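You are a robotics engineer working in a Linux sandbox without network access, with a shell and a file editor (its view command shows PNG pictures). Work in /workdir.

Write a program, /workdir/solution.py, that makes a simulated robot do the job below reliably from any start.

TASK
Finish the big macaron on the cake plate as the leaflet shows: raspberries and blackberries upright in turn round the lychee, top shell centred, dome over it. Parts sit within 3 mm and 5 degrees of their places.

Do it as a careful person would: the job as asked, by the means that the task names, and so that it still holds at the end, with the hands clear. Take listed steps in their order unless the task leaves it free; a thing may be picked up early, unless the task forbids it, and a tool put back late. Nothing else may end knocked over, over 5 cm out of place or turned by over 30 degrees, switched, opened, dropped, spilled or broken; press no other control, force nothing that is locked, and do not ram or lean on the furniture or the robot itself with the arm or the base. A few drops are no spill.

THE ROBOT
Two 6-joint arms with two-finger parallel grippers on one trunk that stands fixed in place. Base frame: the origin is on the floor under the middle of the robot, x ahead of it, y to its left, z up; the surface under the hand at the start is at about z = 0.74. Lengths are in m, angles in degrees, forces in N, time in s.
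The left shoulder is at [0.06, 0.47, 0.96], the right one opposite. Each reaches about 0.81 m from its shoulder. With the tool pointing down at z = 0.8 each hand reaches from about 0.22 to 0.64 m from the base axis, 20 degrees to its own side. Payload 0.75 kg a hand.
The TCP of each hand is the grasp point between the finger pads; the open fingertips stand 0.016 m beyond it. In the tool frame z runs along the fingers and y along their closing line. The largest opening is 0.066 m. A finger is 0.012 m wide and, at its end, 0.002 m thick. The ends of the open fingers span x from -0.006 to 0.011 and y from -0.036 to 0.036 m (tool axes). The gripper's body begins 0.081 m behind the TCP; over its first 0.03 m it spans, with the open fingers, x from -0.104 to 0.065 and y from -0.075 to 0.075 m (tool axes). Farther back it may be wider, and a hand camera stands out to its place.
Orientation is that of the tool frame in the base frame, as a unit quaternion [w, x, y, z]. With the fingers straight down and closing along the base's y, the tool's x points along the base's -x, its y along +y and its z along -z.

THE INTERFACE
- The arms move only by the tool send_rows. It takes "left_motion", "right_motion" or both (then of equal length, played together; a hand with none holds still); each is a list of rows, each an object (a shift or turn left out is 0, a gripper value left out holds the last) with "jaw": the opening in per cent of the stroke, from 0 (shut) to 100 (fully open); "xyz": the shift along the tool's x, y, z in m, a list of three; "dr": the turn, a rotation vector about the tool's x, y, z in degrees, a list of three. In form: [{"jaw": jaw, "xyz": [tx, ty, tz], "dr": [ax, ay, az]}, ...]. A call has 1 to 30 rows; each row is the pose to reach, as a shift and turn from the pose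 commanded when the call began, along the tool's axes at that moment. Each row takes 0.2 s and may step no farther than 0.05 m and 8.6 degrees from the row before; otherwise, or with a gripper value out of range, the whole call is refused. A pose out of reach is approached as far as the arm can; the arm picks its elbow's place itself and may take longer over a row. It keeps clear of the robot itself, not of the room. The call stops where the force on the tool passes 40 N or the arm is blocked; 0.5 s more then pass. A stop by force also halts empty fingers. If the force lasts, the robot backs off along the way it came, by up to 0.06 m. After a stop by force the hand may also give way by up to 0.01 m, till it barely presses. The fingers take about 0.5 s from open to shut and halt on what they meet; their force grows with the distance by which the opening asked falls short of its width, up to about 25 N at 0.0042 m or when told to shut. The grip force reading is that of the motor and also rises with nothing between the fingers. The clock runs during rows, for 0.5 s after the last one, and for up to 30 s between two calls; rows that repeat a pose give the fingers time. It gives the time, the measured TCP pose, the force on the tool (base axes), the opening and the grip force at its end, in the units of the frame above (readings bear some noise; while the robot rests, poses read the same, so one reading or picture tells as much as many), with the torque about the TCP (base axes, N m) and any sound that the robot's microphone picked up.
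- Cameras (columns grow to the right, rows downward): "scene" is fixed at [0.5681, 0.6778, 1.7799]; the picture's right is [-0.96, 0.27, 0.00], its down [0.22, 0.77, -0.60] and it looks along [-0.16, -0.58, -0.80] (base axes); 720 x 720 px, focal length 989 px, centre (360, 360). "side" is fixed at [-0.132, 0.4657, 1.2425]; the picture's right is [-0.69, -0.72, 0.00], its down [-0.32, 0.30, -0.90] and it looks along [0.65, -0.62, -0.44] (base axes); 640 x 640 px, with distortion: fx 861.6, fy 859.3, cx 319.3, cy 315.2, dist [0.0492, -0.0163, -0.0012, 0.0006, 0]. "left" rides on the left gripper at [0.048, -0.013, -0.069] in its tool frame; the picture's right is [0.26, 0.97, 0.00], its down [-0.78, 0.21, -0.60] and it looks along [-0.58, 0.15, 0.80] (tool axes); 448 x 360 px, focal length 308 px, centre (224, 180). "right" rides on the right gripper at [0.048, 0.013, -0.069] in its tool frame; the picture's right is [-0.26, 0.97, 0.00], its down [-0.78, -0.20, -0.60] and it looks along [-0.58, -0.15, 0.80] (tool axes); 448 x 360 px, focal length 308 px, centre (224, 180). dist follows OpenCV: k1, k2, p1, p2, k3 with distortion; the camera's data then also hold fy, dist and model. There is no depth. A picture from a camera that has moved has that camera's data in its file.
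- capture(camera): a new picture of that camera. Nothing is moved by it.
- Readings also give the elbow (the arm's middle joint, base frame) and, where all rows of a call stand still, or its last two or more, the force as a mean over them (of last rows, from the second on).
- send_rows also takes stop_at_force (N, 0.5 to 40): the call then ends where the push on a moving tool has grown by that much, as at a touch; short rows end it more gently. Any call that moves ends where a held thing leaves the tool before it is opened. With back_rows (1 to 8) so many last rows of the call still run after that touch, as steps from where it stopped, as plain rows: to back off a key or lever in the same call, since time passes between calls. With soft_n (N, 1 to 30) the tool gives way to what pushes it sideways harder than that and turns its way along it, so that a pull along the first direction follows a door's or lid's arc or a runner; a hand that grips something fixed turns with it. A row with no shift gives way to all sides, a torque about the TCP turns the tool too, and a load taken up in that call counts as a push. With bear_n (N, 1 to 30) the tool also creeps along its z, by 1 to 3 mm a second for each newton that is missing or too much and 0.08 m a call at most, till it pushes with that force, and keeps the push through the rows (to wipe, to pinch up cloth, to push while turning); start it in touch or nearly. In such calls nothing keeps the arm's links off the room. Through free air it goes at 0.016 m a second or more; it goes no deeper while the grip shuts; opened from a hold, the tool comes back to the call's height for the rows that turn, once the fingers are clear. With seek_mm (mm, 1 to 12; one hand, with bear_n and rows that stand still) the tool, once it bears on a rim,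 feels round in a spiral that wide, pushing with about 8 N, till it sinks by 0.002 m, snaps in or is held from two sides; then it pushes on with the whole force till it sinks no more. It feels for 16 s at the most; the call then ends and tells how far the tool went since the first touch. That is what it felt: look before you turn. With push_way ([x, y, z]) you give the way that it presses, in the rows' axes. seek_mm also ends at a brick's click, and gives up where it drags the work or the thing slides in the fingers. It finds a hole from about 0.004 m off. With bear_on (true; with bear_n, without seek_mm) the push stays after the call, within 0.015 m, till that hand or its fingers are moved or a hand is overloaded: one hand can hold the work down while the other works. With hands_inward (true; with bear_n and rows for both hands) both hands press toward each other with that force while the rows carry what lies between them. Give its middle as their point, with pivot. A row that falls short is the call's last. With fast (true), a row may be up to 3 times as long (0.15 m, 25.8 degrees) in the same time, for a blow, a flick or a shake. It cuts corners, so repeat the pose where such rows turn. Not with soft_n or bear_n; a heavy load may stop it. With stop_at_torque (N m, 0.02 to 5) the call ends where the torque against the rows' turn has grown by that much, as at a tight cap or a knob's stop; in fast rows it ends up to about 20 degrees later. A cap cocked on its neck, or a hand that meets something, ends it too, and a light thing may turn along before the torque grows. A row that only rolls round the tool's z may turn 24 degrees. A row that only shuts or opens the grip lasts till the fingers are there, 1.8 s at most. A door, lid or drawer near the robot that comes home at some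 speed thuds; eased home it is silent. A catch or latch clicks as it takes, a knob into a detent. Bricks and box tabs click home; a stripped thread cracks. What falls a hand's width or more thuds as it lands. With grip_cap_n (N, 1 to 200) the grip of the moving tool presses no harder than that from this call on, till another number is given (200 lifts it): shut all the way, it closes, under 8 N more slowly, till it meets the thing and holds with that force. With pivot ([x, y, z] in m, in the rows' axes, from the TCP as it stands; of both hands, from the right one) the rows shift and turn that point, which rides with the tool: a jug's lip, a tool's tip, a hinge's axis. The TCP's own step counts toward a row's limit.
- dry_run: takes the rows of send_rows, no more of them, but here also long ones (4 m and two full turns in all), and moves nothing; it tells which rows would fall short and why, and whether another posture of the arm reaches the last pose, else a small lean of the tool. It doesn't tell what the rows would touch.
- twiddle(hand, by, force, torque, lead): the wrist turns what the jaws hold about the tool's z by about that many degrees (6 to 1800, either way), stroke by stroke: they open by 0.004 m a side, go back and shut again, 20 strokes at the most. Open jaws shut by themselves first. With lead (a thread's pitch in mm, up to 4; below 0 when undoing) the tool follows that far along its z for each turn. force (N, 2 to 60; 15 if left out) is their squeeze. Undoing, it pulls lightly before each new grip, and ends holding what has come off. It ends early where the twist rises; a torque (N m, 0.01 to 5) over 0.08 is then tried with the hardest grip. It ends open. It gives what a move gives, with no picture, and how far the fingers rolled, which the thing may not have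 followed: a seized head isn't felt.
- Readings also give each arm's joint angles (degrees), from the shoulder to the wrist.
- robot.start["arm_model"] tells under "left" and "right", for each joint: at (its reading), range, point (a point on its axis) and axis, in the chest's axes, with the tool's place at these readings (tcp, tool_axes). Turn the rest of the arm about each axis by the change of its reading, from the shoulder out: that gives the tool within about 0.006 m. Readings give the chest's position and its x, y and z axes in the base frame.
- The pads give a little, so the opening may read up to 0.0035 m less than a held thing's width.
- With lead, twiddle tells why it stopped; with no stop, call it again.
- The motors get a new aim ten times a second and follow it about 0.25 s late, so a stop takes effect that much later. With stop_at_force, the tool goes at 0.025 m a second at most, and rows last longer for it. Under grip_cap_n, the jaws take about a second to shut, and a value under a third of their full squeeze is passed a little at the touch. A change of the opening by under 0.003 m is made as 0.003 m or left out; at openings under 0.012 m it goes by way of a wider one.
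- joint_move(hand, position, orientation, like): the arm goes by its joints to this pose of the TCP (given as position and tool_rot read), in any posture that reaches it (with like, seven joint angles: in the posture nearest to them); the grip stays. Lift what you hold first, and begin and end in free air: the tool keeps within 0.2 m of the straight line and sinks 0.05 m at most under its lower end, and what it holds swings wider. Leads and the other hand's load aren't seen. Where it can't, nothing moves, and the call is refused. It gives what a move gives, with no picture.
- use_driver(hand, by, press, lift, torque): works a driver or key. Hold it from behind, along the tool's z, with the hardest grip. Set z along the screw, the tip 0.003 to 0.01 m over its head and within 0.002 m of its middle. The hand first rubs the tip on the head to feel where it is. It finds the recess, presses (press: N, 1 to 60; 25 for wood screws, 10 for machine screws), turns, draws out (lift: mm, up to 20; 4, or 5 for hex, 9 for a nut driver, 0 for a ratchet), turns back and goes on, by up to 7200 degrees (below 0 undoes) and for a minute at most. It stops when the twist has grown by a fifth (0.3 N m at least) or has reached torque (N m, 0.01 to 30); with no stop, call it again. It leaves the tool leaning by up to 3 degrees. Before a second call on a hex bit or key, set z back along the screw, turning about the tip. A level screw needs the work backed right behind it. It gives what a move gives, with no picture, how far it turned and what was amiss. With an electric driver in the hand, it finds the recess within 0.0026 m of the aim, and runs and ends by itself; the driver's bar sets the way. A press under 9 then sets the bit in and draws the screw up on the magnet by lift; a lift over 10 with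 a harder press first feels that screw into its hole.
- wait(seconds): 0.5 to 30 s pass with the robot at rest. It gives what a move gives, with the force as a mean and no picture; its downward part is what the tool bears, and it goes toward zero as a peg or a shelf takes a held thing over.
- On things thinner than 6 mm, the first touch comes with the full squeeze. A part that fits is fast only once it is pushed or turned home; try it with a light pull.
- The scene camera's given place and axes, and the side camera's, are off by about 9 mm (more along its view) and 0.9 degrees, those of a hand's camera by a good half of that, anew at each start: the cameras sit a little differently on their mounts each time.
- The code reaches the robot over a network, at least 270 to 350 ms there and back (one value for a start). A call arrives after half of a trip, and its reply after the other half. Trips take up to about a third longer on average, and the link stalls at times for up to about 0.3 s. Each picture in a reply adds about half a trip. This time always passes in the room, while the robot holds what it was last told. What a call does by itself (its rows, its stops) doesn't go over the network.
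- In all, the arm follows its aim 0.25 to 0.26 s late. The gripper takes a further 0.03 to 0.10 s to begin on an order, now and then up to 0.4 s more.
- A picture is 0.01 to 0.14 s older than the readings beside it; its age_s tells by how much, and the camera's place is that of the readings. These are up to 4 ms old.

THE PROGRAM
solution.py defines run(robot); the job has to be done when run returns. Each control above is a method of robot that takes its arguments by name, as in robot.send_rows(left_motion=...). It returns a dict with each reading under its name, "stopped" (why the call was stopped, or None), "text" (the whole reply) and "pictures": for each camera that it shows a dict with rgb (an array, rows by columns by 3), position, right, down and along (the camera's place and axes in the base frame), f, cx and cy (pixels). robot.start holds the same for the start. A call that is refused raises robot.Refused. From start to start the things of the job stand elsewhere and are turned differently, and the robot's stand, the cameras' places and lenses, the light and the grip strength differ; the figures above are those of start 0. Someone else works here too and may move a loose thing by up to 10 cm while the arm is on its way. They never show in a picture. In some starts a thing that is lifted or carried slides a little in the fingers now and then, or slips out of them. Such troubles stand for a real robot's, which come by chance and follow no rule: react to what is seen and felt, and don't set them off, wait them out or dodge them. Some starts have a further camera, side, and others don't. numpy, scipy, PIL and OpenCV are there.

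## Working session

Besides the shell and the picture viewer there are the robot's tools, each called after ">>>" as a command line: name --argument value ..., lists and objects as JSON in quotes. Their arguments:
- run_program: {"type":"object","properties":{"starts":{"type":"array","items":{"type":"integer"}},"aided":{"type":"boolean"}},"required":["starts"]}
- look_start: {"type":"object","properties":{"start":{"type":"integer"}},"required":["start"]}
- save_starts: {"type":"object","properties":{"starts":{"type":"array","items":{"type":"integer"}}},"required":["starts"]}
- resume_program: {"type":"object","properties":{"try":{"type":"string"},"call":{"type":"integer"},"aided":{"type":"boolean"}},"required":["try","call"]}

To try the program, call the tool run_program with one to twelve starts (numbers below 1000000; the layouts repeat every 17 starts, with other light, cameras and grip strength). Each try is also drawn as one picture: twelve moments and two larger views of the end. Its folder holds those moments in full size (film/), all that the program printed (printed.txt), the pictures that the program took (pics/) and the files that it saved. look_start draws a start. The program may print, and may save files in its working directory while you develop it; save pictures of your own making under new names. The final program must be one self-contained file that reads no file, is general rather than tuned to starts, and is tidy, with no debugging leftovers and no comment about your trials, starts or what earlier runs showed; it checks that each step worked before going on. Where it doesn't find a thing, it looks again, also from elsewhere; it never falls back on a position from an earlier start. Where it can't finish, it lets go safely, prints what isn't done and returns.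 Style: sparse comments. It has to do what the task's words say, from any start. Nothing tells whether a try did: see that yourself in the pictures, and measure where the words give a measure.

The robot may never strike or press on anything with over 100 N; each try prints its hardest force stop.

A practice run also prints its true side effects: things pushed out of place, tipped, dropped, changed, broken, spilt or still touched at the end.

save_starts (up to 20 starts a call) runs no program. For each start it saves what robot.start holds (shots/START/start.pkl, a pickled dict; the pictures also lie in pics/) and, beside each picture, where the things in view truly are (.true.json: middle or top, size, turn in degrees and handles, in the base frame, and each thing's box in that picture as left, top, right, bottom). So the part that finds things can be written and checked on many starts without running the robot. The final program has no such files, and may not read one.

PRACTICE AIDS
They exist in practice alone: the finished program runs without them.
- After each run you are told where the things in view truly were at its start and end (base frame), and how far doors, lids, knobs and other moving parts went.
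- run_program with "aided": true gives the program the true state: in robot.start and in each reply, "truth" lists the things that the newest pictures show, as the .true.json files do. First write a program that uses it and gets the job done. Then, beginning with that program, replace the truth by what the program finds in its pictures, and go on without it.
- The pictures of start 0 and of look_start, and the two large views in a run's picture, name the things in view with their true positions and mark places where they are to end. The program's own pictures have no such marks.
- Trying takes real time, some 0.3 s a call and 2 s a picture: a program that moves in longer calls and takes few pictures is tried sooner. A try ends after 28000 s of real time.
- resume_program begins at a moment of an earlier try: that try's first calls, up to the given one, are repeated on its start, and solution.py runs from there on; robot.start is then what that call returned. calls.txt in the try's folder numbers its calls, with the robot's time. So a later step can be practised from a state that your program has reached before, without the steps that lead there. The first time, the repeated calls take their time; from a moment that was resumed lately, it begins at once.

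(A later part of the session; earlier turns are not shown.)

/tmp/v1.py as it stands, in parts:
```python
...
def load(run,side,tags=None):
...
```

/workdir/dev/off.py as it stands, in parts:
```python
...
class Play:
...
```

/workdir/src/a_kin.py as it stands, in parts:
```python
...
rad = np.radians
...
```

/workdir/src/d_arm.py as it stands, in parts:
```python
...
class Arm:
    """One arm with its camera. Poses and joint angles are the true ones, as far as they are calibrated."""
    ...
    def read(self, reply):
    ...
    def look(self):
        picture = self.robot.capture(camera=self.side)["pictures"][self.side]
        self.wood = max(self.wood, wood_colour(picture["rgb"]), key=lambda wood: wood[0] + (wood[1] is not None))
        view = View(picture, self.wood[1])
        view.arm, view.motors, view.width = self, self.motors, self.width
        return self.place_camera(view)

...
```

```bash
cd /workdir; cut -c1-190 runs/009_start10/dbg.txt | grep -v "^.*TRUTH" | sed 's/  */ /g' | head -120
```

```text
[23 43s] leaflet 0.41101322 (array([ 0.6893, -0.1995, 0.74 ]), 2.0)
[23 43s] map [('top ', [342, -346, 743]), ('dome', [538, -342, 740]), ('rasp', [333, 148, 744]), ('rasp', [329, 97, 744]), ('rasp', [383, 144, 744]), ('rasp', [325, 44, 744]), ('blac', [377,
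[25 51s] plate [ 0.4106 -0.1242 0.7365] 1 0.8764 [0.5327 1.2599 8.0556]
[25 51s] cal right 11 11 0.03386 [ 0. -0.1855 -0.1802 -0.2466 -0.2077 -0.0665] 0.02011
[27 55s] plate [ 0.4148 -0.1205 0.7417] 0.9885 0.9186 [0.8031 0.6411 8.2581]
[27 55s] cal right 27 16 0.085 [ 0. 0.0512 -0.3203 -0.9133 -0.4037 -0.4956] -0.04622
[29 60s] plate [ 0.4152 -0.123 0.7406] 1 0.9253 [0.1855 0.3832 8.8599]
[29 60s] cal right 35 16 0.1963 [-0. -0.3787 0.3319 -1.1151 -0.6231 -0.5531] -0.6547
[31 64s] plate [ 0.4145 -0.1237 0.74 ] 0.9454 0.9088 [0.2003 0.3077 9.1643]
[31 64s] cal right 44 16 0.207 [ 0.0001 -0.3122 0.5497 -0.9398 -1.0051 -1.0995] 0.2972
[33 68s] cal right 52 16 0.233 [-0. -0.1631 0.3693 -0.9027 -0.8564 -0.6907] 0.5803
[36 78s] plate [ 0.4058 -0.1272 0.7428] 0.8506 0.598 [-0.4017 -0.5216 8.6185]
[36 78s] cal left 8 8 0.02059 [ 0. -0.2665 -0.2243 -0.4015 -0.107 -0.1482] 0.1339
[38 83s] cal left 16 8 0.1792 [-0. -0.4643 0.2301 -0.5692 0.5592 1.5078] 0.1253
[40 88s] plate [ 0.4121 -0.1194 0.7424] 1 0.6437 [-0.3315 -0.2866 9.6638]
[40 88s] cal left 24 8 0.1555 [ 0. -0.3763 0.0867 -0.5782 0.6335 1.3874] 0.1669
[42 92s] plate [ 0.4167 -0.1283 0.7426] 0.5144 0.4078 [-5.7975 -0.6366 12.5863]
[42 92s] cal left 30 8 0.3488 [ 0.0001 -0.2557 0.0273 -0.9288 0.6606 2.1792] 0.0321
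[44 96s] plate [ 0.4149 -0.1197 0.7422] 0.9741 0.8584 [-0.2713 -0.2919 10.1465]
[44 96s] cal left 38 16 0.315 [ 0. -0.0275 -0.1243 -0.8899 0.8099 2.141 ] 0.5646
[44 96s] align [ 0. 0. -1.6979 -3.4273 1.5142 -1.7639] [np.float64(0.2248175222938313), np.float64(0.22130158879137668)]
[44 96s] leaflet 0.41850317 (array([ 0.7024, -0.1922, 0.74 ]), 4.0)
[44 96s] map [('top ', [347, -348, 743]), ('dome', [540, -341, 740]), ('rasp', [335, 156, 744]), ('rasp', [333, 105, 744]), ('rasp', [387, 154, 744]), ('rasp', [332, 54, 744]), ('blac', [382
[47 118s] plate [ 0.211 1.0433 -0.5081] 9.394 0.954 0.9307
[47 118s] plan 0.3604 ('right', 'raspberry', array([0.3322, 0.0538, 0.744 ]), 'tilt', 0, 'yaw', 63, 48, 'seat', 3, array([ 0.3868, -0.1028, 0.7698]))
[49 124s] locate raspberry [-0.462 -0.9785 1.0112] dz 3.078 1 0.9167 0.9787
[51 126s] locate raspberry [-0.3114 -0.3142 -0.0469] dz 2.274 1 0.8542 0.9627
[59 142s] closed True 0.0173
[60 142s] locate raspberry [ 0.3501 1.0644 -1.0406] dz -0.1699 0.6875 0.7576 0.8946
[60 142s] held [-1.4131 0.1184 -0.2839]
[63 148s] in hand [ 0.7678 0.1198 -1.1815] 0.6667 0.9375 0.0173
[63 148s] plate [-0.3629 0.1715 0.318 ] 0.1039 0.523 0.9121
[65 151s] in hand [-0.5255 -0.0848 0.8728] 0.6667 0.9062 0.0173
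[65 151s] plate [ 0.1905 -0.2058 0.1866] -0.07249 0.4713 0.9207
[74 166s] down (True, np.True_) [ 0.2133 -0.4766 0.2212]
[77 170s] locate raspberry [-2.7163 -0.863 3.0675] dz 8.704 1 0.9583 0.9877
[77 170s] placed [-2.503 -1.3396 3.0675]
[77 170s] plan 1.513 ('right', 'raspberry', array([0.3333, 0.1053, 0.744 ]), 'tilt', 17, 'yaw', 65, 45, 'seat', 1, array([ 0.4314, -0.0954, 0.77 ]))
[79 175s] locate raspberry [ 0.5238 -1.2272 1.1265] dz 2.996 1 0.9375 0.9846
[81 178s] locate raspberry [0.1402 0.0747 0.5392] dz 3.149 1 0.8333 0.968
[89 194s] closed False 0.0176
[90 194s] locate raspberry [ 1.8322 0.9704 -0.5518] dz 2.068 0.7292 0.8286 0.9097
[90 194s] held [-1.374 -0.0237 2.1129]
[93 201s] in hand [-0.0328 -0.0165 0.0445] 0.7292 0.9143 0.0176
[93 201s] plate [ 0.7678 0.4275 -0.6947] 0.03665 0.3994 0.9084
[95 203s] in hand [ 0.0491 0.0211 -0.0766] 0.7292 0.8857 0.0176
[95 203s] plate [-0.4926 -0.2612 0.3306] -0.004119 0.3445 0.8761
[101 215s] down (True, True) [-0.178 0.2123 0.4869]
[104 218s] locate raspberry [-1.2596 -0.7755 0.1611] dz 0.4348 1 0.75 0.9981
[104 218s] placed [-1.4377 -0.5631 0.1611]
[104 218s] plan 3.045 ('left', 'raspberry', array([0.3355, 0.1563, 0.744 ]), 'tilt', 0, 'yaw', -49, -57, 'seat', None, array([0.3295, 0.0529, 0.744 ]))
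[107 230s] locate raspberry [-0.9904 -0.9071 0.4114] dz 1.256 1 0.9583 0.9997
[109 233s] locate raspberry [-0.532 0.4489 0.2581] dz 1.458 1 0.9583 1
[117 248s] closed True 0.0173
[118 248s] locate raspberry [ 0.9609 -0.8001 -0.9746] dz -0.6599 0.6875 0.9394 0.9932
[118 248s] held [-1.1195 0.0894 0.3908]
[121 254s] in hand [-0.1369 0.0881 0.2002] 0.6875 0.9697 0.0173
[123 256s] in hand [ 0.1031 -0.0038 -0.0896] 0.6875 0.9697 0.0173
[133 274s] down (np.False_, True) [ 0.3159 -0.6097 3.2377]
[136 277s] locate raspberry [-0.8031 1.0093 0.1077] dz 0.3276 1 1 0.9975
[136 277s] placed [-0.4872 0.3996 0.1077]
[136 277s] plan 0.5445 ('right', 'raspberry', array([0.329 , 0.0533, 0.7441]), 'tilt', 0, 'yaw', 63, 44, 'seat', 5, array([ 0.3943, -0.1474, 0.7696]))
[139 290s] locate raspberry [ 2.0279 -0.9419 0.8398] dz 2.938 1 0.9375 0.9832
[141 293s] locate raspberry [-0.2657 -0.4519 0.2799] dz 2.762 1 0.875 0.9714
[145 301s] closed True 0.0173
[146 301s] locate raspberry [ 1.0733 0.6374 -0.6588] dz 1.28 0.7083 0.8529 0.9583
[146 301s] held [0.4117 0.0561 1.6607]
[149 308s] in hand [ 0.1907 0.0426 -0.225 ] 0.7083 0.9412 0.0173
[149 308s] plate [-0.1141 -0.3567 0.1216] -0.03965 0.4513 0.9496
[151 311s] in hand [-0.1721 -0.1014 0.1094] 0.7292 0.8 0.0173
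[151 311s] plate [ 0.0161 0.1175 -0.1265] -0.00827 0.4351 0.9104
[152 313s] down (True, True) [-0.0452 -0.2227 0.8235]
[155 317s] locate raspberry [-2.066 -0.6739 3.68 ] dz 10.51 1 0.9792 0.9993
[155 317s] placed [-2.1112 -0.8966 3.68 ]
[155 317s] plan 3.129 ('left', 'raspberry', array([0.3868, 0.1543, 0.744 ]), 'tilt', 0, 'yaw', -44, -57, 'seat', None, array([0.3295, 0.0529, 0.744 ]))
[158 327s] locate raspberry [-1.3267 -1.3014 0.3193] dz 0.962 1 1 0.9997
[160 330s] locate raspberry [ 0.0826 -0.3702 0.0925] dz 0.8891 1 0.9792 0.974
[162 335s] closed True 0.0173
[163 335s] locate raspberry [ 0.2035 0.099 -0.3982] dz 0.02945 0.7083 0.9118 0.9605
[163 335s] held [0.1926 0.138 0.7342]
[166 341s] in hand [ 0.0691 -0.0185 -0.0534] 0.7083 0.9118 0.0173
[168 344s] in hand [ 0.0188 0.0251 -0.0059] 0.7083 0.9118 0.0173
[176 357s] down (True, True) [ 0.1656 -0.3014 1.3482]
[179 361s] locate raspberry [-0.4771 1.8508 0.3759] dz 1.143 1 1 0.991
[179 361s] placed [-0.3115 1.5494 0.3759]
[179 361s] plan 0.629 ('right', 'raspberry', array([0.3292, 0.0544, 0.7444]), 'tilt', 0, 'yaw', 63, 41, 'seat', 7, array([ 0.439 , -0.1401, 0.7694]))
[182 373s] locate raspberry [ 0.9528 -0.3415 0.7744] dz 3.472 1 0.9792 0.9824
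[184 376s] locate raspberry [0.1912 0.0172 0.2047] dz 3.012 1 0.9167 0.9611
[190 388s] closed True 0.0173
[191 388s] locate raspberry [ 1.1228 -0.1295 -0.6752] dz 1.498 0.6875 0.7273 0.9176
[191 388s] held [-0.5701 0.0658 -0.0366]
[194 396s] in hand [0.3018 0.1122 2.5645] 0.7083 0.9412 0.0173
[194 396s] plate [ 0.0917 -0.2124 0.3586] 0.04093 0.4167 0.9083
[196 398s] in hand [-0.2032 -0.0812 0.3482] 0.7083 0.8824 0.0173
[196 398s] plate [-0.0067 0.5144 -0.0602] -0.05753 0.3889 0.8929
[204 413s] down (True, True) [-0.2677 0.0989 0.9005]
[207 416s] locate raspberry [-2.673 -1.7497 5.6601] dz 15.27 1 0.9167 0.9758
[207 416s] placed [-0.2677 0.0989 0. ]
[207 416s] plan 0.7526 ('right', 'blackberry', array([0.3824, 0.0521, 0.744 ]), 'tilt', 6, 'yaw', 58, 18, 'seat', 2, array([ 0.4078, -0.0896, 0.7702]))
[209 421s] locate blackberry [ 0.8369 -1.35 0.4981] dz 1.43 1 0.8333 0.9984
[211 424s] locate blackberry [-0.04 0.0785 -0.1805] dz 0.6612 1 0.8542 1
[216 434s] closed True 0.0176
[217 434s] locate blackberry [ 0.1925 0.7751 -0.33 ] dz -0.0267 0.7292 0.7714 0.9973
[217 434s] held [-0.4875 0.0215 1.4708]
[220 440s] in hand [ 0.8037 0.1902 -1.1812] 0.7083 0.8824 0.0176
[220 440s] plate [ 0.0722 -0.2394 0.041 ] -0.01016 0.4104 0.8727
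[222 443s] in hand [-1.2289 -0.166 2.7457] 0.75 0.5833 0.0176
[222 443s] plate [-0.3626 -0.0592 -0.032 ] 0.1126 0.3507 0.9149
[229 456s] down (True, True) [ 0.0882 -0.0378 0.5086]
[232 460s] locate blackberry [-2.5729 0.4346 2.9939] dz 8.502 1 0.8125 0.9745
[232 460s] placed [-2.4847 0.3968 2.9939]
[232 460s] plan 1.772 ('right', 'blackberry', array([0.4338, 0.0498, 0.744 ]), 'tilt', 17, 'yaw', 54, 24, 'seat', 6, array([ 0.418 , -0.1531, 0.7697]))
[234 464s] locate blackberry [ 0.2685 -1.1744 0.5426] dz 1.452 1 0.8958 0.9974
[236 467s] locate blackberry [-0.2939 -0.5017 0.3059] dz 1.668 1 0.8958 1
[240 476s] closed True 0.0179
[241 476s] locate blackberry [ 0.5874 1.9908 -0.7887] dz 0.1108 0.75 0.7778 1
[241 476s] held [-0.4405 0.1573 1.0664]
[244 483s] in hand [ 0.2565 -0.217 0.11 ] 0.7708 0.8919 0.0179
[244 483s] plate [ 0.984 0.2237 -0.2009] -0.327 0.2984 0.9189
[246 486s] in hand [-0.155 -0.1036 0.6625] 0.7708 0.7027 0.0179
```

View /workdir/runs/009_start10/film.png

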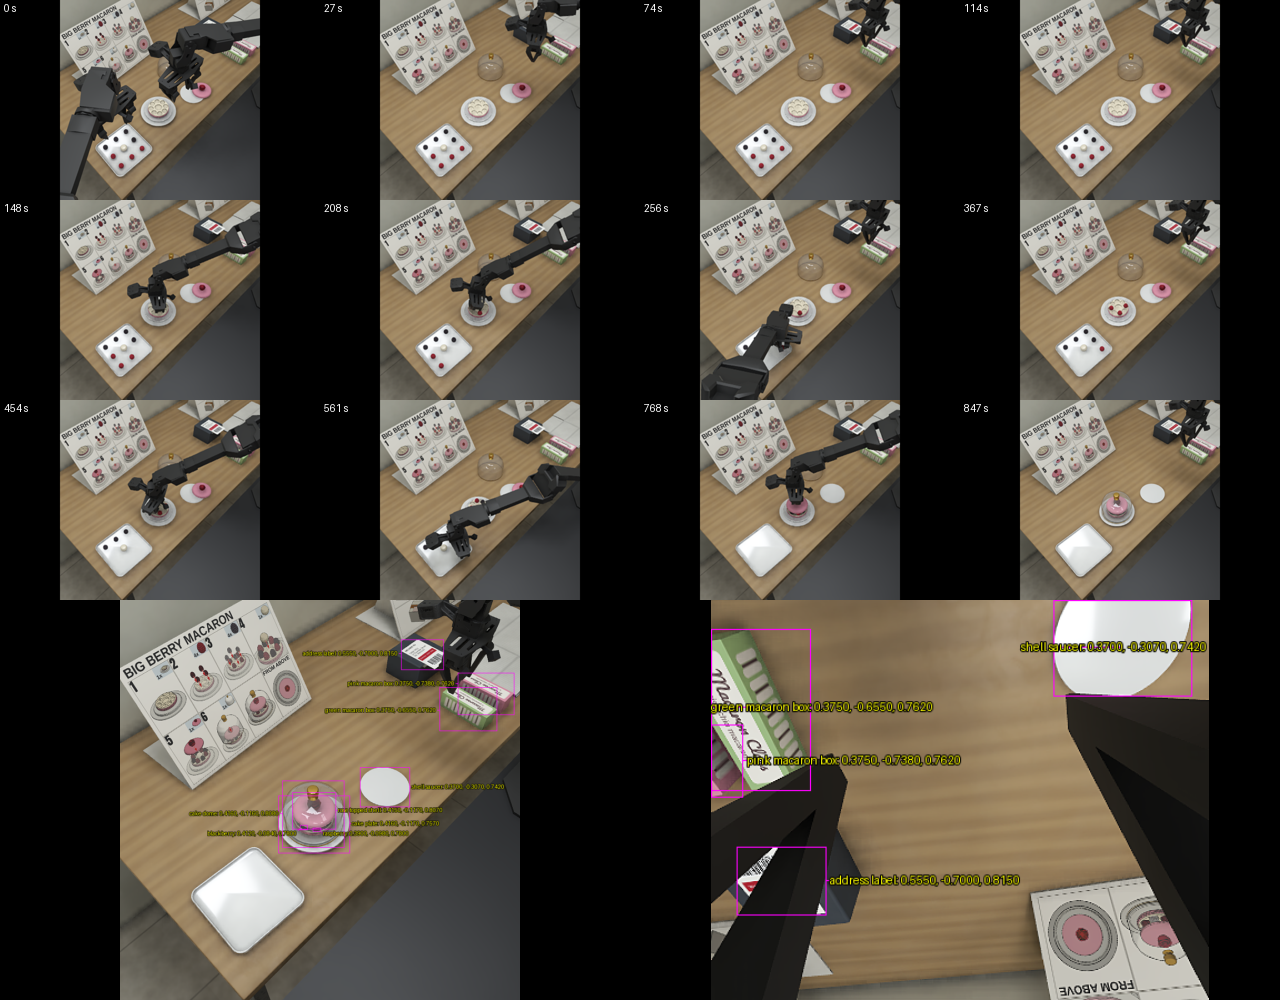

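```bash
cd /workdir; cat > dev/ev.py <<'E'
# truth changes of big things + force readings, per call
import pickle,sys,numpy as np
for run in sys.argv[1:]:
    d=pickle.load(open(f'/workdir/runs/{run}/log.pkl','rb')); last={}; print(run)
    for i,(name,kw,r) in enumerate(d['log']):
        if not isinstance(r,dict): print(i+1,name,r); continue
        if r.get('stopped'): print(' ',i+1,name,'STOP',r['stopped'])
        for t in r.get('truth') or []:
            if t['name'] in('cake plate','fruit dish','shell saucer','leaflet'):
                v=(*t['centre'],t['yaw'],t['tilt'])
                if t['name'] in last and last[t['name']]!=v: print(' ',i+1,t['name'],(np.subtract(v,last[t['name']])*[1e3,1e3,1e3,1,1]).round(0))
                last[t['name']]=v
E
python3 dev/ev.py 009_start10 009_start1 009_start4; for s in 10 1 4; do echo; grep -A200 "plan.*lychee" runs/009_start$s/dbg.txt | cut -c1-260 | sed 's/  */ /g' | grep -v "locate.*1 0\.[89]" ; done | head -90
```

```text
009_start10
  362 cake plate [ 2.  3.  0. -1.  0.]
  365 cake plate [1. 1. 0. 0. 0.]
  372 cake plate [1. 1. 0. 0. 0.]
009_start1
  126 cake plate [ 0. -1.  0.  0.  0.]
  133 cake plate [1. 0. 0. 1. 0.]
  234 cake plate [-1.  0.  0.  0.  0.]
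  235 cake plate [0. 1. 0. 1. 0.]
009_start4
  61 cake plate [ 0.  0.  0. -1.  0.]
  62 cake plate [-1.  0.  0.  0.  0.]

[346 680s] plan 2.353 ('right', 'lychee', array([0.3843, 0.1029, 0.744 ]), 'tilt', 22, 'yaw', 60, 57, 'seat', 8, array([ 0.4126, -0.1217, 0.7701]))
[355 698s] closed True 0.0253
[356 698s] locate lychee [-0.4136 0.3348 -0.0507] dz 1.668 0.7292 0.7714 0.5803
[356 698s] held [-2.4189 0.1463 -0.782 ]
[359 706s] in hand [ 1.2522 0.2832 -2.8468] 0.6875 0.8788 0.025
[359 706s] plate [ 0.4177 0.7937 -0.5653] -0.0004222 0.3032 0.8772
[361 709s] in hand [ 3.5087 -0.4143 -7.0172] 0.6875 0.8182 0.025
[361 709s] plate [-0.1335 0.2072 -0.3775] -0.07626 0.2181 0.7561
[371 727s] down (np.False_, True) [2.2384 1.208 4.6701]
[374 731s] locate lychee [-1.4724 1.7372 3.9316] dz 6.947 1 0.3958 0.6912
[374 731s] placed [2.2384 1.208 0. ]
[374 731s] TRUTH rasp 2.1 t0 z770; blac 1.3 t0 z770; rasp 1.3 t0 z770; blac 1.2 t0 z770; rasp 1.4 t0 z770; blac 0.3 t0 z770; rasp 1.6 t0 z770; blac 2.0 t0 z770; peel 2.2 t0 z770
[376 734s] plate [3.4825 3.728 0.3683] 0.5317 0.6875 0.8545
[376 734s] plan 0.2594 ('right', 'top shell', array([ 0.3475, -0.3485, 0.7429]), 'tilt', 0, 'yaw', 23, 45, 'seat', 9, array([ 0.4165, -0.1173, 0.7905]))
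[378 738s] locate top shell [0.8011 0.7921 0.4878] dz 3.346 0.7054 0.8228 1
[380 741s] locate top shell [0.9137 0.6338 0.003 ] dz 3.349 0.7143 0.85 1
[385 751s] closed True 0.024
[386 751s] locate top shell [ 0.473 0.9798 -1.0426] dz 2.306 0.5446 0.8361 1
[386 751s] held [-1.5028 0.033 0.5893]
[389 758s] in hand [-0.1576 0.0214 0.1846] 0.5536 0.7742 0.024
[389 758s] plate [-0.118 -0.3109 0.3554] -0.006634 0.1375 1
[391 760s] in hand [-0.0478 0.0006 -0.019 ] 0.5536 0.8065 0.024
[391 760s] plate [ 0.2122 0.3738 -0.1674] -0.03359 0.1437 1
[400 776s] down (np.True_, True) [-0.1757 0.331 1.3585]
[403 780s] locate top shell [-1.1547 -0.3206 0.2343] dz 0.2343 0.6875 0.8312 1
[403 780s] placed [-1.3303 0.0104 0.2343]
[403 780s] TRUTH rasp 2.1 t0 z770; blac 1.3 t0 z770; rasp 1.3 t0 z770; blac 1.2 t0 z770; rasp 0.8 t0 z770; blac 0.3 t0 z770; rasp 1.6 t0 z770; blac 2.0 t0 z770; peel 2.2 t0 z770; rose 2.0 t0 z791
[405 783s] plate [-0.0546 0.0131 0.3231] 0.691 0.4875 1
[405 783s] plan 0 ('right', 'dome', array([ 0.5396, -0.341 , 0.74 ]), 'tilt', 0, 'yaw', 15, 45, 'seat', 10, array([ 0.4163, -0.1169, 0.75 ]))
[411 796s] closed True 0.023
[412 796s] locate dome [-0.333 0.3389 0.1002] dz 0.02268 0.7083 0.9706 1
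[412 796s] held [ 0.6289 0.5461 -0.0341]
[415 803s] in hand [-0.1996 -0.054 0.1616] 0.7083 0.9706 0.023
[415 803s] plate [-0.898 -0.3791 0.4074] 0.00404 0.2812 0.8
[417 807s] in hand [ 0.1633 0.0866 -0.2208] 0.7083 0.9412 0.023
[417 807s] plate [ 0.9467 0.569 -0.9091] 0.02132 0.2313 0.6757
[431 832s] down (np.True_, np.True_) [0.5524 0.5084 2.1573]
[434 835s] locate dome [ 0.931 0.4512 -0.2655] dz -0.7204 0.1875 1 0
[434 835s] placed [0.5524 0.5084 0. ]
[434 835s] TRUTH rasp 1.1 t0 z770; blac 1.7 t0 z770; rasp 0.8 t0 z770; blac 1.2 t0 z770; rasp 0.2 t0 z770; blac 1.2 t0 z770; rasp 1.6 t0 z770; blac 1.1 t0 z770; peel 2.2 t0 z770; rose 1.0 t0 z791; cake 1.0 t0 z750
[436 840s] plate [ 0.6753 0.1488 -0.3039] 0.1508 0.5437 0.9425

[280 562s] plan 1.695 ('left', 'lychee', array([0.4537, 0.1565, 0.744 ]), 'tilt', 17, 'yaw', -39, -83, 'seat', 8, array([ 0.4521, -0.0417, 0.772 ]))
[288 579s] closed True 0.0248
[289 579s] held [-0.1698 -0.4409 0.8992]
[292 587s] in hand [0.1214 0.5463 0.9442] 0.75 0.3611 0.0248
[292 587s] plate [-0.7409 -0.1894 -3.2968] 0.02244 0.2979 0.8929
[294 590s] in hand [ 2.7339 -0.2442 -5.5782] 0.7083 0.5 0.0248
[294 590s] plate [ 0.0895 -0.1984 -0.2657] 0.03947 0.2713 0.8431
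[303 607s] down (np.False_, True) [ 0.6796 -1.1631 5.5856]
[306 611s] locate lychee [-0.7725 0.7489 4.3355] dz 8.579 1 0.3958 0.9984
[306 611s] placed [ 0.6796 -1.1631 0. ]
[306 611s] TRUTH rasp 1.4 t0 z770; blac 4.1 t63 z766; rasp 1.0 t0 z770; blac 1.5 t0 z770; rasp 1.0 t0 z770; blac 0.1 t0 z770; rasp 1.3 t0 z770; blac 1.3 t0 z770; peel 2.2 t0 z770
[309 623s] plate [-1.5977 -0.2757 1.5121] 0.965 0.7063 0.9204
[309 623s] plan 0.2532 ('right', 'top shell', array([ 0.2846, -0.0618, 0.7422]), 'tilt', 0, 'yaw', 61, 48, 'seat', 9, array([ 0.4501, -0.0425, 0.791 ]))
[313 629s] locate top shell [-0.0042 -0.0285 0.0698] dz 1.525 0.7232 0.8025 1
[316 636s] closed True 0.0244
[317 636s] held [-0.8305 -0.7603 1.2368]
[320 643s] in hand [-0.2272 -0.0607 0.4582] 0.625 0.7857 0.0244
[320 643s] plate [-0.2706 0.0015 0.2686] 0.02095 0.1437 1
[322 645s] in hand [-0.2373 0.0642 -0.2276] 0.625 0.8 0.0244
[322 645s] plate [ 0.4703 0.1204 -0.0943] -0.009694 0.1938 0.9677
[330 661s] down (np.True_, True) [-0.556 0.2222 1.5147]
[333 664s] placed [-0.9364 -0.021 1.2363]
[333 664s] TRUTH rasp 1.4 t0 z770; blac 4.1 t63 z766; rasp 1.0 t0 z770; blac 1.5 t0 z770; rasp 1.0 t0 z770; blac 0.1 t0 z770; rasp 1.3 t0 z770; blac 1.3 t0 z770; peel 2.2 t0 z770; rose 1.0 t0 z791
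[335 668s] plate [-0.1203 -0.2215 0.0024] -0.3813 0.4688 0.9867
[335 668s] plan 0.1246 ('right', 'dome', array([ 0.5281, -0.3045, 0.74 ]), 'tilt', 6, 'yaw', 19, 48, 'seat', 10, array([ 0.4502, -0.0423, 0.7502]))
[347 691s] closed False 0.023
[348 691s] locate dome [-0.0792 -0.0068 -0.1541] dz 0.1019 0.75 0.9722 0.9965
[348 691s] held [-1.8611 -0.4245 0.0041]
[351 699s] in hand [ 0.1091 0.0749 -0.3469] 0.75 0.9444 0.023
[351 699s] plate [-0.3618 0.1069 0.4366] -0.000766 0.2625 0.9286
[353 703s] in hand [-0.0547 -0.0311 0.0278] 0.75 0.9444 0.023
[353 703s] plate [-0.9899 -0.9955 -0.2845] 0.01074 0.1875 0.6667
[361 718s] down (True, True) [-0.2014 -0.4263 1.3545]
[364 722s] locate dome [0.5591 0.3394 0.0088] dz 0.02517 0.3542 1 0
[364 722s] placed [-0.2014 -0.4263 0. ]
[364 722s] TRUTH rasp 1.4 t0 z770; blac 4.1 t64 z766; rasp 1.0 t0 z770; blac 1.5 t0 z770; rasp 1.0 t0 z770; blac 0.1 t0 z770; rasp 1.3 t0 z770; blac 1.3 t0 z770; peel 2.2 t0 z770; rose 1.0 t0 z791; cake 1.0 t0 z750
[366 725s] plate [ 1.1803 0.8883 -0.0301] 2.967 0.5312 0.9059

[246 489s] plan 0.4816 ('left', 'lychee', array([0.3686, 0.2156, 0.744 ]), 'tilt', 0, 'yaw', -39, -80, 'seat', 8, array([0.3742, 0.0027, 0.7698]))
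[252 503s] closed True 0.0246
[253 503s] locate lychee [ 0.2417 -0.4576 -0.3332] dz -1.377 0.7083 0.7647 0.9168
[253 503s] held [-0.6742 0.0713 -0.4384]
[256 511s] in hand [ 2.9609 -0.8434 -4.7817] 0.6875 0.6667 0.0246
[256 511s] plate [-1.0395 0.0097 0.2667] 0.04027 0.3989 1
[258 514s] in hand [ 0.4966 0.2769 -1.5904] 0.7083 0.6176 0.0246
[258 514s] plate [ 0.8096 -0.712 -0.3913] 0.02182 0.3404 0.9219
[267 532s] down (np.False_, True) [ 0.7025 -0.7505 4.7837]
```

```bash
cd /workdir; cat > dev/sheet.py <<'E'
# sheet.py run:call,call ... -> /tmp/a.png (crop round the TCP if CROP=1)
import pickle,sys,cv2,numpy as np,os
rows=[]
for a in sys.argv[1:]:
    run,calls=a.split(':'); d=pickle.load(open(f'/workdir/runs/{run}/log.pkl','rb')); row=[]
    for c in calls.split(','):
        pic=list(d['log'][int(c)-1][2]['pictures'].values())[0]; im=cv2.imdecode(pic['rgb'],1)[:,:,::-1]
        im=im[40:290,100:350] if os.environ.get('CROP') else cv2.resize(im,(448,360))
        im=cv2.resize(im,None,fx=float(os.environ.get('Z',1)),fy=float(os.environ.get('Z',1)),interpolation=cv2.INTER_CUBIC).copy()
        cv2.putText(im,f'{run[4:]}:{c}',(4,14),0,.5,(0,255,0),1); row.append(im)
    rows.append(row)
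n=max(map(len,rows)); cv2.imwrite('/tmp/a.png',np.vstack([np.hstack(r+[r[0]*0]*(n-len(r))) for r in rows]))
E
grep -n "TRUTH\|plan\|in hand\|down\|held" runs/009_start1/dbg.txt | cut -c1-200 | sed 's/  */ /g' | sed -n '/plan.*blackberry/,/plan.*lychee/p'
CROP=1 Z=1.5 python3 dev/sheet.py 009_start10:356,359,361,374 009_start1:289,292,294,306 009_start10:217,220,222,232
```

```text
82:[161 341s] plan 1.242 ('left', 'blackberry', array([0.5044, 0.2078, 0.744 ]), 'tilt', 12, 'yaw', -31, -73, 'seat', 4, array([ 0.42 , -0.0428, 0.7688]))
87:[167 353s] held [-0.132 0.0302 1.7895]
88:[170 360s] in hand [ 0.2939 -0.1191 -0.3143] 0.7917 0.8684 0.0184
90:[172 364s] in hand [-0.199 0.0272 0.56 ] 0.7917 0.7632 0.0184
92:[186 390s] down (np.False_, np.True_) [-0.6752 0.9565 -1.1951]
95:[189 394s] TRUTH rasp 1.1 t0 z770; rasp 1.1 t0 z770; blac 1.8 t0 z770; rasp 1.6 t0 z770; rasp 1.6 t0 z770
96:[189 394s] plan 1.35 ('left', 'blackberry', array([0.5047, 0.1568, 0.744 ]), 'tilt', 12, 'yaw', -35, -15, 'seat', 2, array([ 0.4522, -0.0108, 0.7691]))
101:[199 413s] held [-0.0618 -0.1115 1.0715]
102:[202 419s] in hand [ 0.3574 -0.2116 -0.593 ] 0.7292 0.8571 0.0178
104:[204 423s] in hand [-0.2043 0.5834 0.8536] 0.7708 0.7568 0.0178
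106:[214 441s] down (np.False_, True) [ 0.4362 -0.1713 2.7211]
109:[217 445s] TRUTH rasp 1.1 t0 z770; rasp 1.1 t0 z770; blac 1.8 t0 z770; rasp 1.6 t0 z770; blac 0.6 t0 z770; rasp 1.6 t0 z770
110:[217 445s] plan 2.374 ('left', 'blackberry', array([0.504, 0.105, 0.744]), 'tilt', 22, 'yaw', -39, -74, 'seat', 0, array([ 0.4842, -0.0424, 0.769 ]))
115:[227 463s] held [-1.0404 0.0746 0.8553]
116:[230 470s] in hand [ 0.4479 -0.128 -0.6622] 0.7708 0.8919 0.018
118:[232 473s] in hand [-0.7679 0.2028 1.0928] 0.7917 0.8421 0.018
120:[246 500s] down (np.False_, np.True_) [1.3089 0.6521 2.02 ]
123:[249 504s] TRUTH rasp 1.4 t0 z770; rasp 1.0 t0 z770; blac 1.5 t0 z770; rasp 1.0 t0 z770; blac 0.1 t0 z770; rasp 1.0 t0 z770; blac 1.3 t0 z770
124:[249 504s] plan 3.869 ('left', 'blackberry', array([0.4544, 0.1054, 0.744 ]), 'tilt', 26, 'yaw', -19, -24, 'seat', 6, array([ 0.4512, -0.0736, 0.7654]))
129:[260 525s] held [-0.241 0.1356 1.1318]
130:[263 532s] in hand [ 0.0266 -0.1158 -0.0947] 0.8333 0.8 0.018
132:[265 535s] in hand [-2.2106 0.321 3.176 ] 0.9167 0.5909 0.018
134:[277 557s] down (np.False_, True) [-0.5129 0.9496 -1.8992]
137:[280 562s] TRUTH rasp 1.4 t0 z770; blac 4.1 t63 z766; rasp 1.0 t0 z770; blac 1.5 t0 z770; rasp 1.0 t0 z770; blac 0.1 t0 z770; rasp 1.3 t0 z770; blac 1.3 t0 z770
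138:[280 562s] plan 1.695 ('left', 'lychee', array([0.4537, 0.1565, 0.744 ]), 'tilt', 17, 'yaw', -39, -83, 'seat', 8, array([ 0.4521, -0.0417, 0.772 ]))
```

View /tmp/a.png

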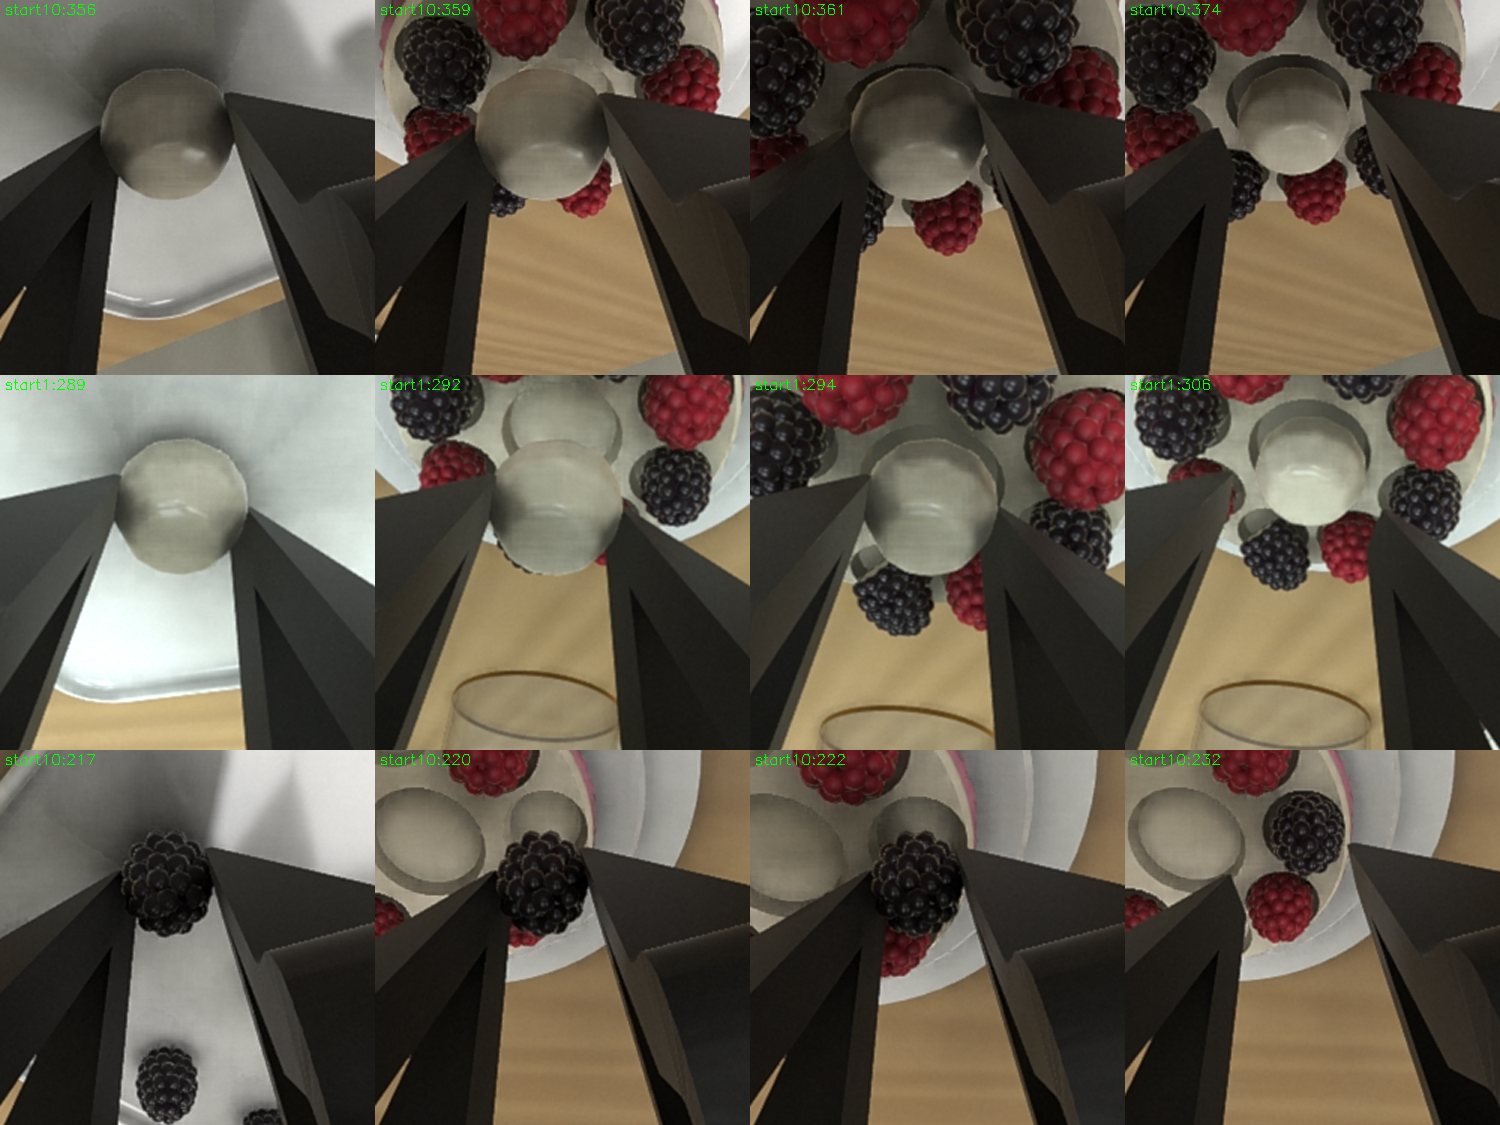

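```bash
cd /workdir; cat > /tmp/t.py <<'E'
import pickle,numpy as np,sys
np.set_printoptions(precision=2,suppress=True,linewidth=200,sign=' ',floatmode='fixed')
d=pickle.load(open(f'/workdir/runs/{sys.argv[1]}/log.pkl','rb'))
for m in d['moves']:
    if int(sys.argv[2])<=m['n']<=int(sys.argv[3]):
        g=m['goals'][-1]; p=([m['q0']]+list(m['goals']))[-2]
        print(m['n'],m['side'][0],len(m['goals']),'want',np.degrees(g-p),'short',np.degrees(g-m['q']),'mm',m['miss']*1e3)
print(np.degrees(m['drag1']))
E
python3 /tmp/t.py 009_start1 218 278
```

```text
218 l 2 want [-0.00  1.61  0.31 -0.00 -1.92  0.00] short [ 0.04 -0.49  1.21  0.01 -0.92  0.36] mm [-2.64  1.63 -0.79]
220 l 2 want [ 0.00  2.89  0.19  0.01 -3.08 -0.01] short [ 0.19  0.12  0.31 -0.28 -0.34  0.20] mm [-1.83 -0.22 -2.56]
222 l 1 want [ 0.21  0.33  0.38 -0.30 -0.60  0.23] short [ 0.04  0.14  0.21  0.02 -0.05  0.00] mm [-1.55  0.66 -2.53]
223 l 1 want [ 0.04  0.14  0.21  0.02 -0.05  0.00] short [-0.09 -0.08  0.16  0.58  0.13 -0.69] mm [-0.96  0.61 -0.26]
224 l 1 want [ 0.00  0.00  0.00  0.11  0.33  0.00] short [-0.00 -0.00  0.03 -0.20  0.26  0.22] mm [-0.54  0.99 -0.51]
225 l 1 want [ 0.00  0.00  0.00 -0.20  0.32  0.00] short [-0.03  0.02 -0.06 -0.05 -0.08  0.18] mm [ 0.68 -0.01  0.19]
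228 l 1 want [-0.10 -3.24  0.14  0.48  2.85 -0.43] short [-0.10 -0.39  0.21 -0.05 -0.06  0.12] mm [ 0.75  0.84  2.78]
229 l 3 want [ 0.00  0.11  0.10  0.02 -0.21 -0.05] short [-0.10 -0.00  0.10 -0.03 -0.44  0.00] mm [ 1.77  0.16 -0.12]
231 l 2 want [ 0.00  1.18  1.48  0.24 -2.62 -0.55] short [ 0.10  0.53 -1.46  0.17  0.81  0.01] mm [-0.33 -2.48  2.36]
233 l 1 want [ 0.07 -0.58  1.52  0.37 -1.01 -0.43] short [-0.01  0.48 -1.22  0.04  0.90  0.25] mm [ 0.30 -0.68  1.16]
234 l 1 want [ 0.00  0.00  0.00  0.11 -0.16  0.00] short [ 0.01 -0.02 -0.15 -0.23 -0.03  0.26] mm [ 0.91 -0.20  1.09]
235 l 1 want [-0.00  0.46 -1.37 -0.29  1.03  0.51] short [-0.03  0.39 -0.99  0.12  0.45 -0.20] mm [ 0.95 -1.21  1.37]
236 l 1 want [ 0.00  0.00  0.00  0.09 -0.43  0.00] short [-0.03 -0.01  0.09 -0.19 -0.38  0.07] mm [ 1.41  0.05 -0.13]
237 l 1 want [ 0.00  0.00  0.00 -0.30 -0.29  0.00] short [ 0.02 -0.00  0.79  0.29 -0.58  0.02] mm [-1.56  0.35 -4.15]
238 l 1 want [-0.05  0.37 -0.11  0.43  0.21 -0.11] short [-0.06 -0.20 -0.21  0.21  0.19 -0.07] mm [ 0.55 -0.62  3.47]
239 l 1 want [-0.06 -0.20 -0.21  0.21  0.19 -0.07] short [-0.03 -0.03 -0.31 -0.17  0.35  0.18] mm [ 0.70  0.38  1.81]
240 l 1 want [-0.03  0.44 -0.10 -0.09 -0.32  0.03] short [-0.02  0.01  0.34 -0.19 -0.24  0.05] mm [ 0.22  1.10 -2.08]
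241 l 1 want [-0.02  0.01  0.34 -0.19 -0.24  0.05] short [ 0.07 -0.01  0.39 -0.11  0.04 -0.06] mm [-1.55  0.93 -2.41]
242 l 1 want [ 0.07 -0.01  0.39 -0.11  0.04 -0.06] short [ 0.08  0.19  0.05 -0.03 -0.26  0.14] mm [-0.51 -0.50 -2.30]
243 l 1 want [ 0.08  0.19  0.05 -0.03 -0.26  0.14] short [ 0.02  0.09  0.07  0.26  0.20  0.04] mm [-1.58  0.15 -1.56]
244 l 1 want [ 0.02  0.09  0.07  0.26  0.20  0.04] short [ 0.16  0.00  0.42  0.15 -0.25 -0.03] mm [-2.32 -0.77 -2.33]
245 l 1 want [ 0.16  0.00  0.42  0.15 -0.25 -0.03] short [ 0.10  0.16  0.80  0.15 -0.66 -0.45] mm [-2.11  0.20 -6.03]
246 l 1 want [ 0.10  0.16  0.80  0.15 -0.66 -0.45] short [ 0.15  0.29 -0.46 -0.15  0.38 -0.04] mm [-1.28 -0.76 -1.00]
248 l 2 want [-0.56 -4.66  9.24  0.68 -4.39 -1.63] short [ 0.03  0.23 -0.96 -0.24  0.50  0.23] mm [ 1.46 -1.18  2.77]
250 l 2 want [-0.00  1.81  0.24 -1.59 -1.85  1.82] short [-0.22 -0.80  0.51 -0.06 -0.10  0.03] mm [ 0.85  2.00  4.67]
252 l 2 want [-0.00  3.22  0.09 -2.71 -2.97  3.08] short [ 0.11 -0.57  0.12 -0.01 -0.42  0.04] mm [ 0.49 -2.89  5.08]
254 l 1 want [ 0.09 -0.38  0.26 -0.30 -0.72  0.35] short [ 0.07 -0.39  0.32  0.05  0.30  0.02] mm [-1.41  1.13  1.60]
255 l 1 want [ 0.07 -0.39  0.32  0.05  0.30  0.02] short [-0.03 -0.31 -0.04 -0.13  0.11 -0.04] mm [ 1.12 -0.33  3.03]
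256 l 1 want [-0.03 -0.31 -0.04 -0.13  0.11 -0.04] short [-0.02 -0.15  0.33 -0.10 -0.15  0.02] mm [-0.76  0.98 -0.12]
257 l 1 want [ 0.00  0.00  0.00  0.24  0.33  0.00] short [-0.07  0.01  0.03 -0.29 -0.25 -0.13] mm [ 0.95  0.01  0.18]
258 l 1 want [ 0.00  0.00  0.00 -0.53 -0.12  0.00] short [-0.06  0.03 -0.03  0.42  0.04 -0.50] mm [-0.21  0.24 -0.45]
261 l 1 want [-0.14 -3.57  0.14  3.29  2.73 -4.10] short [-0.12 -0.26 -0.01  0.63  0.23 -0.75] mm [ 0.12  0.55  1.85]
262 l 3 want [-0.00  0.45  0.32 -0.15 -0.74  0.27] short [-0.19 -0.45  0.25  0.03 -0.20  0.02] mm [ 1.91  0.54  3.74]
264 l 2 want [-0.00  1.37  1.11 -0.39 -2.39  0.80] short [ 0.05  0.73 -1.68 -0.01  0.68 -0.40] mm [ 1.19 -2.34  1.56]
266 l 1 want [ 0.21 -0.53  0.03 -0.15  0.28 -0.07] short [ 0.00  0.70 -1.87 -0.08  0.93 -0.23] mm [ 2.01 -2.02  2.91]
267 l 1 want [ 0.00  0.70 -1.87 -0.08  0.93 -0.23] short [-0.01  0.57 -0.64  0.11  0.01 -0.06] mm [ 0.32 -0.98 -2.65]
268 l 1 want [-0.01  0.57 -0.64  0.11  0.01 -0.06] short [ 0.00 -0.05 -0.39 -0.10  0.25  0.42] mm [ 0.82 -0.56  2.89]
269 l 1 want [ 0.00 -0.05 -0.39 -0.10  0.25  0.42] short [ 0.01  0.01  0.47 -0.08 -0.07  0.10] mm [-0.82  1.40 -2.95]
270 l 1 want [ 0.01  0.01  0.47 -0.08 -0.07  0.10] short [ 0.00 -0.01 -0.24 -0.07  0.16 -0.01] mm [ 0.43 -0.27  1.48]
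271 l 1 want [ 0.00  0.46 -0.01 -0.19 -0.50  0.22] short [ 0.01 -0.29  0.41 -0.19 -0.26  0.39] mm [ 0.25  0.16  1.19]
272 l 1 want [ 0.01 -0.29  0.41 -0.19 -0.26  0.39] short [ 0.05  0.42 -0.85  0.13  0.57 -0.32] mm [-0.32 -0.75 -0.24]
273 l 1 want [ 0.00  0.00  0.00  0.18 -0.11  0.00] short [-0.02  0.03 -0.12  0.26  0.04 -0.06] mm [-0.31 -0.46  0.17]
274 l 1 want [ 0.00  0.00  0.00  0.17 -0.08  0.00] short [-0.01  0.02 -0.54  0.24  0.38 -0.16] mm [ 0.16 -1.01  2.65]
275 l 1 want [ 0.02  0.47 -1.52  0.28  1.18 -0.54] short [ 0.05  0.32 -0.63 -0.27  0.06  0.14] mm [ 1.02 -1.22  0.42]
276 l 1 want [ 0.00  0.00  0.00 -0.18 -0.44  0.00] short [ 0.00  0.02 -0.01 -0.20 -0.42  0.01] mm [ 1.01 -1.01  0.46]
277 l 1 want [ 0.00  0.00  0.00 -0.19 -0.42  0.00] short [ 0.01  0.04 -0.71  0.10  0.55 -0.27] mm [ 0.47 -0.91  3.33]
[[-0.02 -0.00 -0.41  0.01 -0.07  0.12]
 [ 0.15 -0.15  0.05 -0.04 -0.10  0.09]]
```

```bash
cd /workdir; cat > /tmp/t.py <<'E'
exec(open('/workdir/dev/off.py').read())
np.set_printoptions(precision=2,suppress=True,linewidth=200,sign=' ',floatmode='fixed')
M=[]
for run in('009_start1','009_start4','009_start10'):
    rb=Play(run); M+=rb.d['moves']
a=Arm(rb,'left'); print(np.degrees(a.chain.limits).T)
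rb=Play('009_start1')
for m in rb.d['moves']:
    if m['n'] in(222,231,237,245,254,264,266): print(m['n'],np.degrees(m['goals'][-1]),np.degrees(m['q']),rb.log[m['n']-1][2]['left_contact_force'])
el=np.array([np.degrees(m['goals'][-1][2]) for m in M]); small=np.array([np.abs(m['goals'][-1]-m['q0']).max()<rad(2.5) for m in M])
sh=np.array([np.degrees(m['goals'][-1]-m['q']) for m in M]); ms=np.array([m['miss']*1e3 for m in M])
for lo,hi in((0,25),(25,30),(30,35),(35,40),(40,50),(50,60),(60,80),(80,130)):
    for sm in(True,False):
        k=(el>=lo)&(el<hi)&(small==sm)
        if k.sum(): print(lo,hi,'small' if sm else 'big  ',k.sum(),'mean',sh[k].mean(0),'sd',sh[k].std(0),'mm',np.sqrt((ms[k]**2).mean(0)))
E
python3 /tmp/t.py
```

```text
[[-175.00 -104.00    2.00 -175.00 -105.00 -175.00]
 [ 175.00   70.00  178.00  175.00  126.00  175.00]]
222 [39.31 44.97 80.51  0.08 32.57 -0.23] [39.27 44.82 80.30  0.06 32.62 -0.24] [0.0, -0.2, 0.0]
231 [ 47.37  66.06  31.25  10.95  63.37 -30.32] [ 47.27  65.53  32.71  10.77  62.56 -30.32] [-1.8, 0.5, -0.5]
237 [ 47.40  64.56  35.14  11.01  60.76 -30.62] [ 47.39  64.57  34.34  10.71  61.33 -30.64] [1.4, -1.6, 0.4]
245 [ 47.34  65.42  34.44  11.22  60.87 -30.90] [ 47.24  65.26  33.65  11.07  61.53 -30.45] [-2.9, 4.2, -0.2]
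254 [ 47.38  39.22  93.74 -27.89  26.64  51.40] [ 47.31  39.60  93.42 -27.94  26.33  51.39] [1.8, -1.8, -0.4]
264 [ 58.61  65.11  34.16 -16.59  59.90  40.02] [ 58.56  64.38  35.84 -16.58  59.23  40.42] [3.0, -6.2, -1.3]
266 [ 58.77  63.85  35.88 -16.73  59.51  40.34] [ 58.77  63.15  37.75 -16.65  58.59  40.57] [1.0, -0.4, 0.1]
0 25 big   1 mean [-0.13 -0.58  1.72 -0.01 -0.77 -0.01] sd [ 0.00  0.00  0.00  0.00  0.00  0.00] mm [ 0.38  1.85  3.00]
25 30 small 5 mean [ 0.06 -0.09  0.06 -0.03 -0.14  0.11] sd [ 0.03  0.33  1.01  0.08  0.57  0.14] mm [ 1.02  1.46  3.97]
25 30 big   4 mean [ 0.01 -0.38  0.37 -0.02 -0.14  0.10] sd [ 0.09  0.15  0.42  0.17  0.36  0.15] mm [ 0.70  0.42  3.69]
30 35 small 59 mean [ 0.01  0.09 -0.10  0.00  0.02 -0.00] sd [ 0.05  0.22  0.65  0.11  0.42  0.15] mm [ 0.89  0.98  2.87]
30 35 big   19 mean [-0.03  0.16 -0.33  0.02  0.16  0.02] sd [ 0.08  0.45  0.98  0.08  0.63  0.18] mm [ 1.03  1.51  4.12]
35 40 small 61 mean [ 0.01  0.03 -0.10 -0.01  0.01  0.00] sd [ 0.04  0.31  0.64  0.13  0.40  0.17] mm [ 0.78  1.21  3.17]
35 40 big   19 mean [-0.03  0.08 -0.19  0.02  0.08 -0.02] sd [ 0.09  0.53  0.87  0.09  0.48  0.12] mm [ 0.98  1.34  2.86]
40 50 small 70 mean [ 0.00  0.01 -0.05 -0.00  0.03 -0.00] sd [ 0.06  0.25  0.49  0.10  0.37  0.14] mm [ 0.70  0.85  2.39]
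40 50 big   34 mean [-0.02  0.07 -0.07  0.02  0.04 -0.03] sd [ 0.09  0.32  0.55  0.14  0.36  0.15] mm [ 1.01  1.20  3.05]
50 60 small 28 mean [ 0.01  0.06  0.02 -0.00 -0.04  0.02] sd [ 0.03  0.27  0.31  0.07  0.24  0.11] mm [ 0.56  0.62  2.54]
50 60 big   14 mean [-0.00  0.07  0.18  0.00 -0.21  0.03] sd [ 0.07  0.29  0.43  0.09  0.28  0.15] mm [ 0.76  0.86  2.09]
60 80 small 80 mean [-0.01  0.03 -0.03  0.01  0.01 -0.03] sd [ 0.07  0.14  0.20  0.11  0.19  0.14] mm [ 0.69  0.78  1.31]
60 80 big   46 mean [ 0.01  0.01 -0.10  0.01  0.01 -0.00] sd [ 0.13  0.32  0.33  0.10  0.23  0.18] mm [ 1.17  1.41  2.80]
80 130 small 137 mean [ 0.01 -0.02  0.08 -0.01  0.02 -0.00] sd [ 0.08  0.14  0.19  0.24  0.23  0.29] mm [ 1.07  0.93  1.32]
80 130 big   181 mean [ 0.01 -0.08  0.06  0.00 -0.03  0.02] sd [ 0.16  0.27  0.34  0.15  0.25  0.25] mm [ 1.35  1.25  1.94]
```

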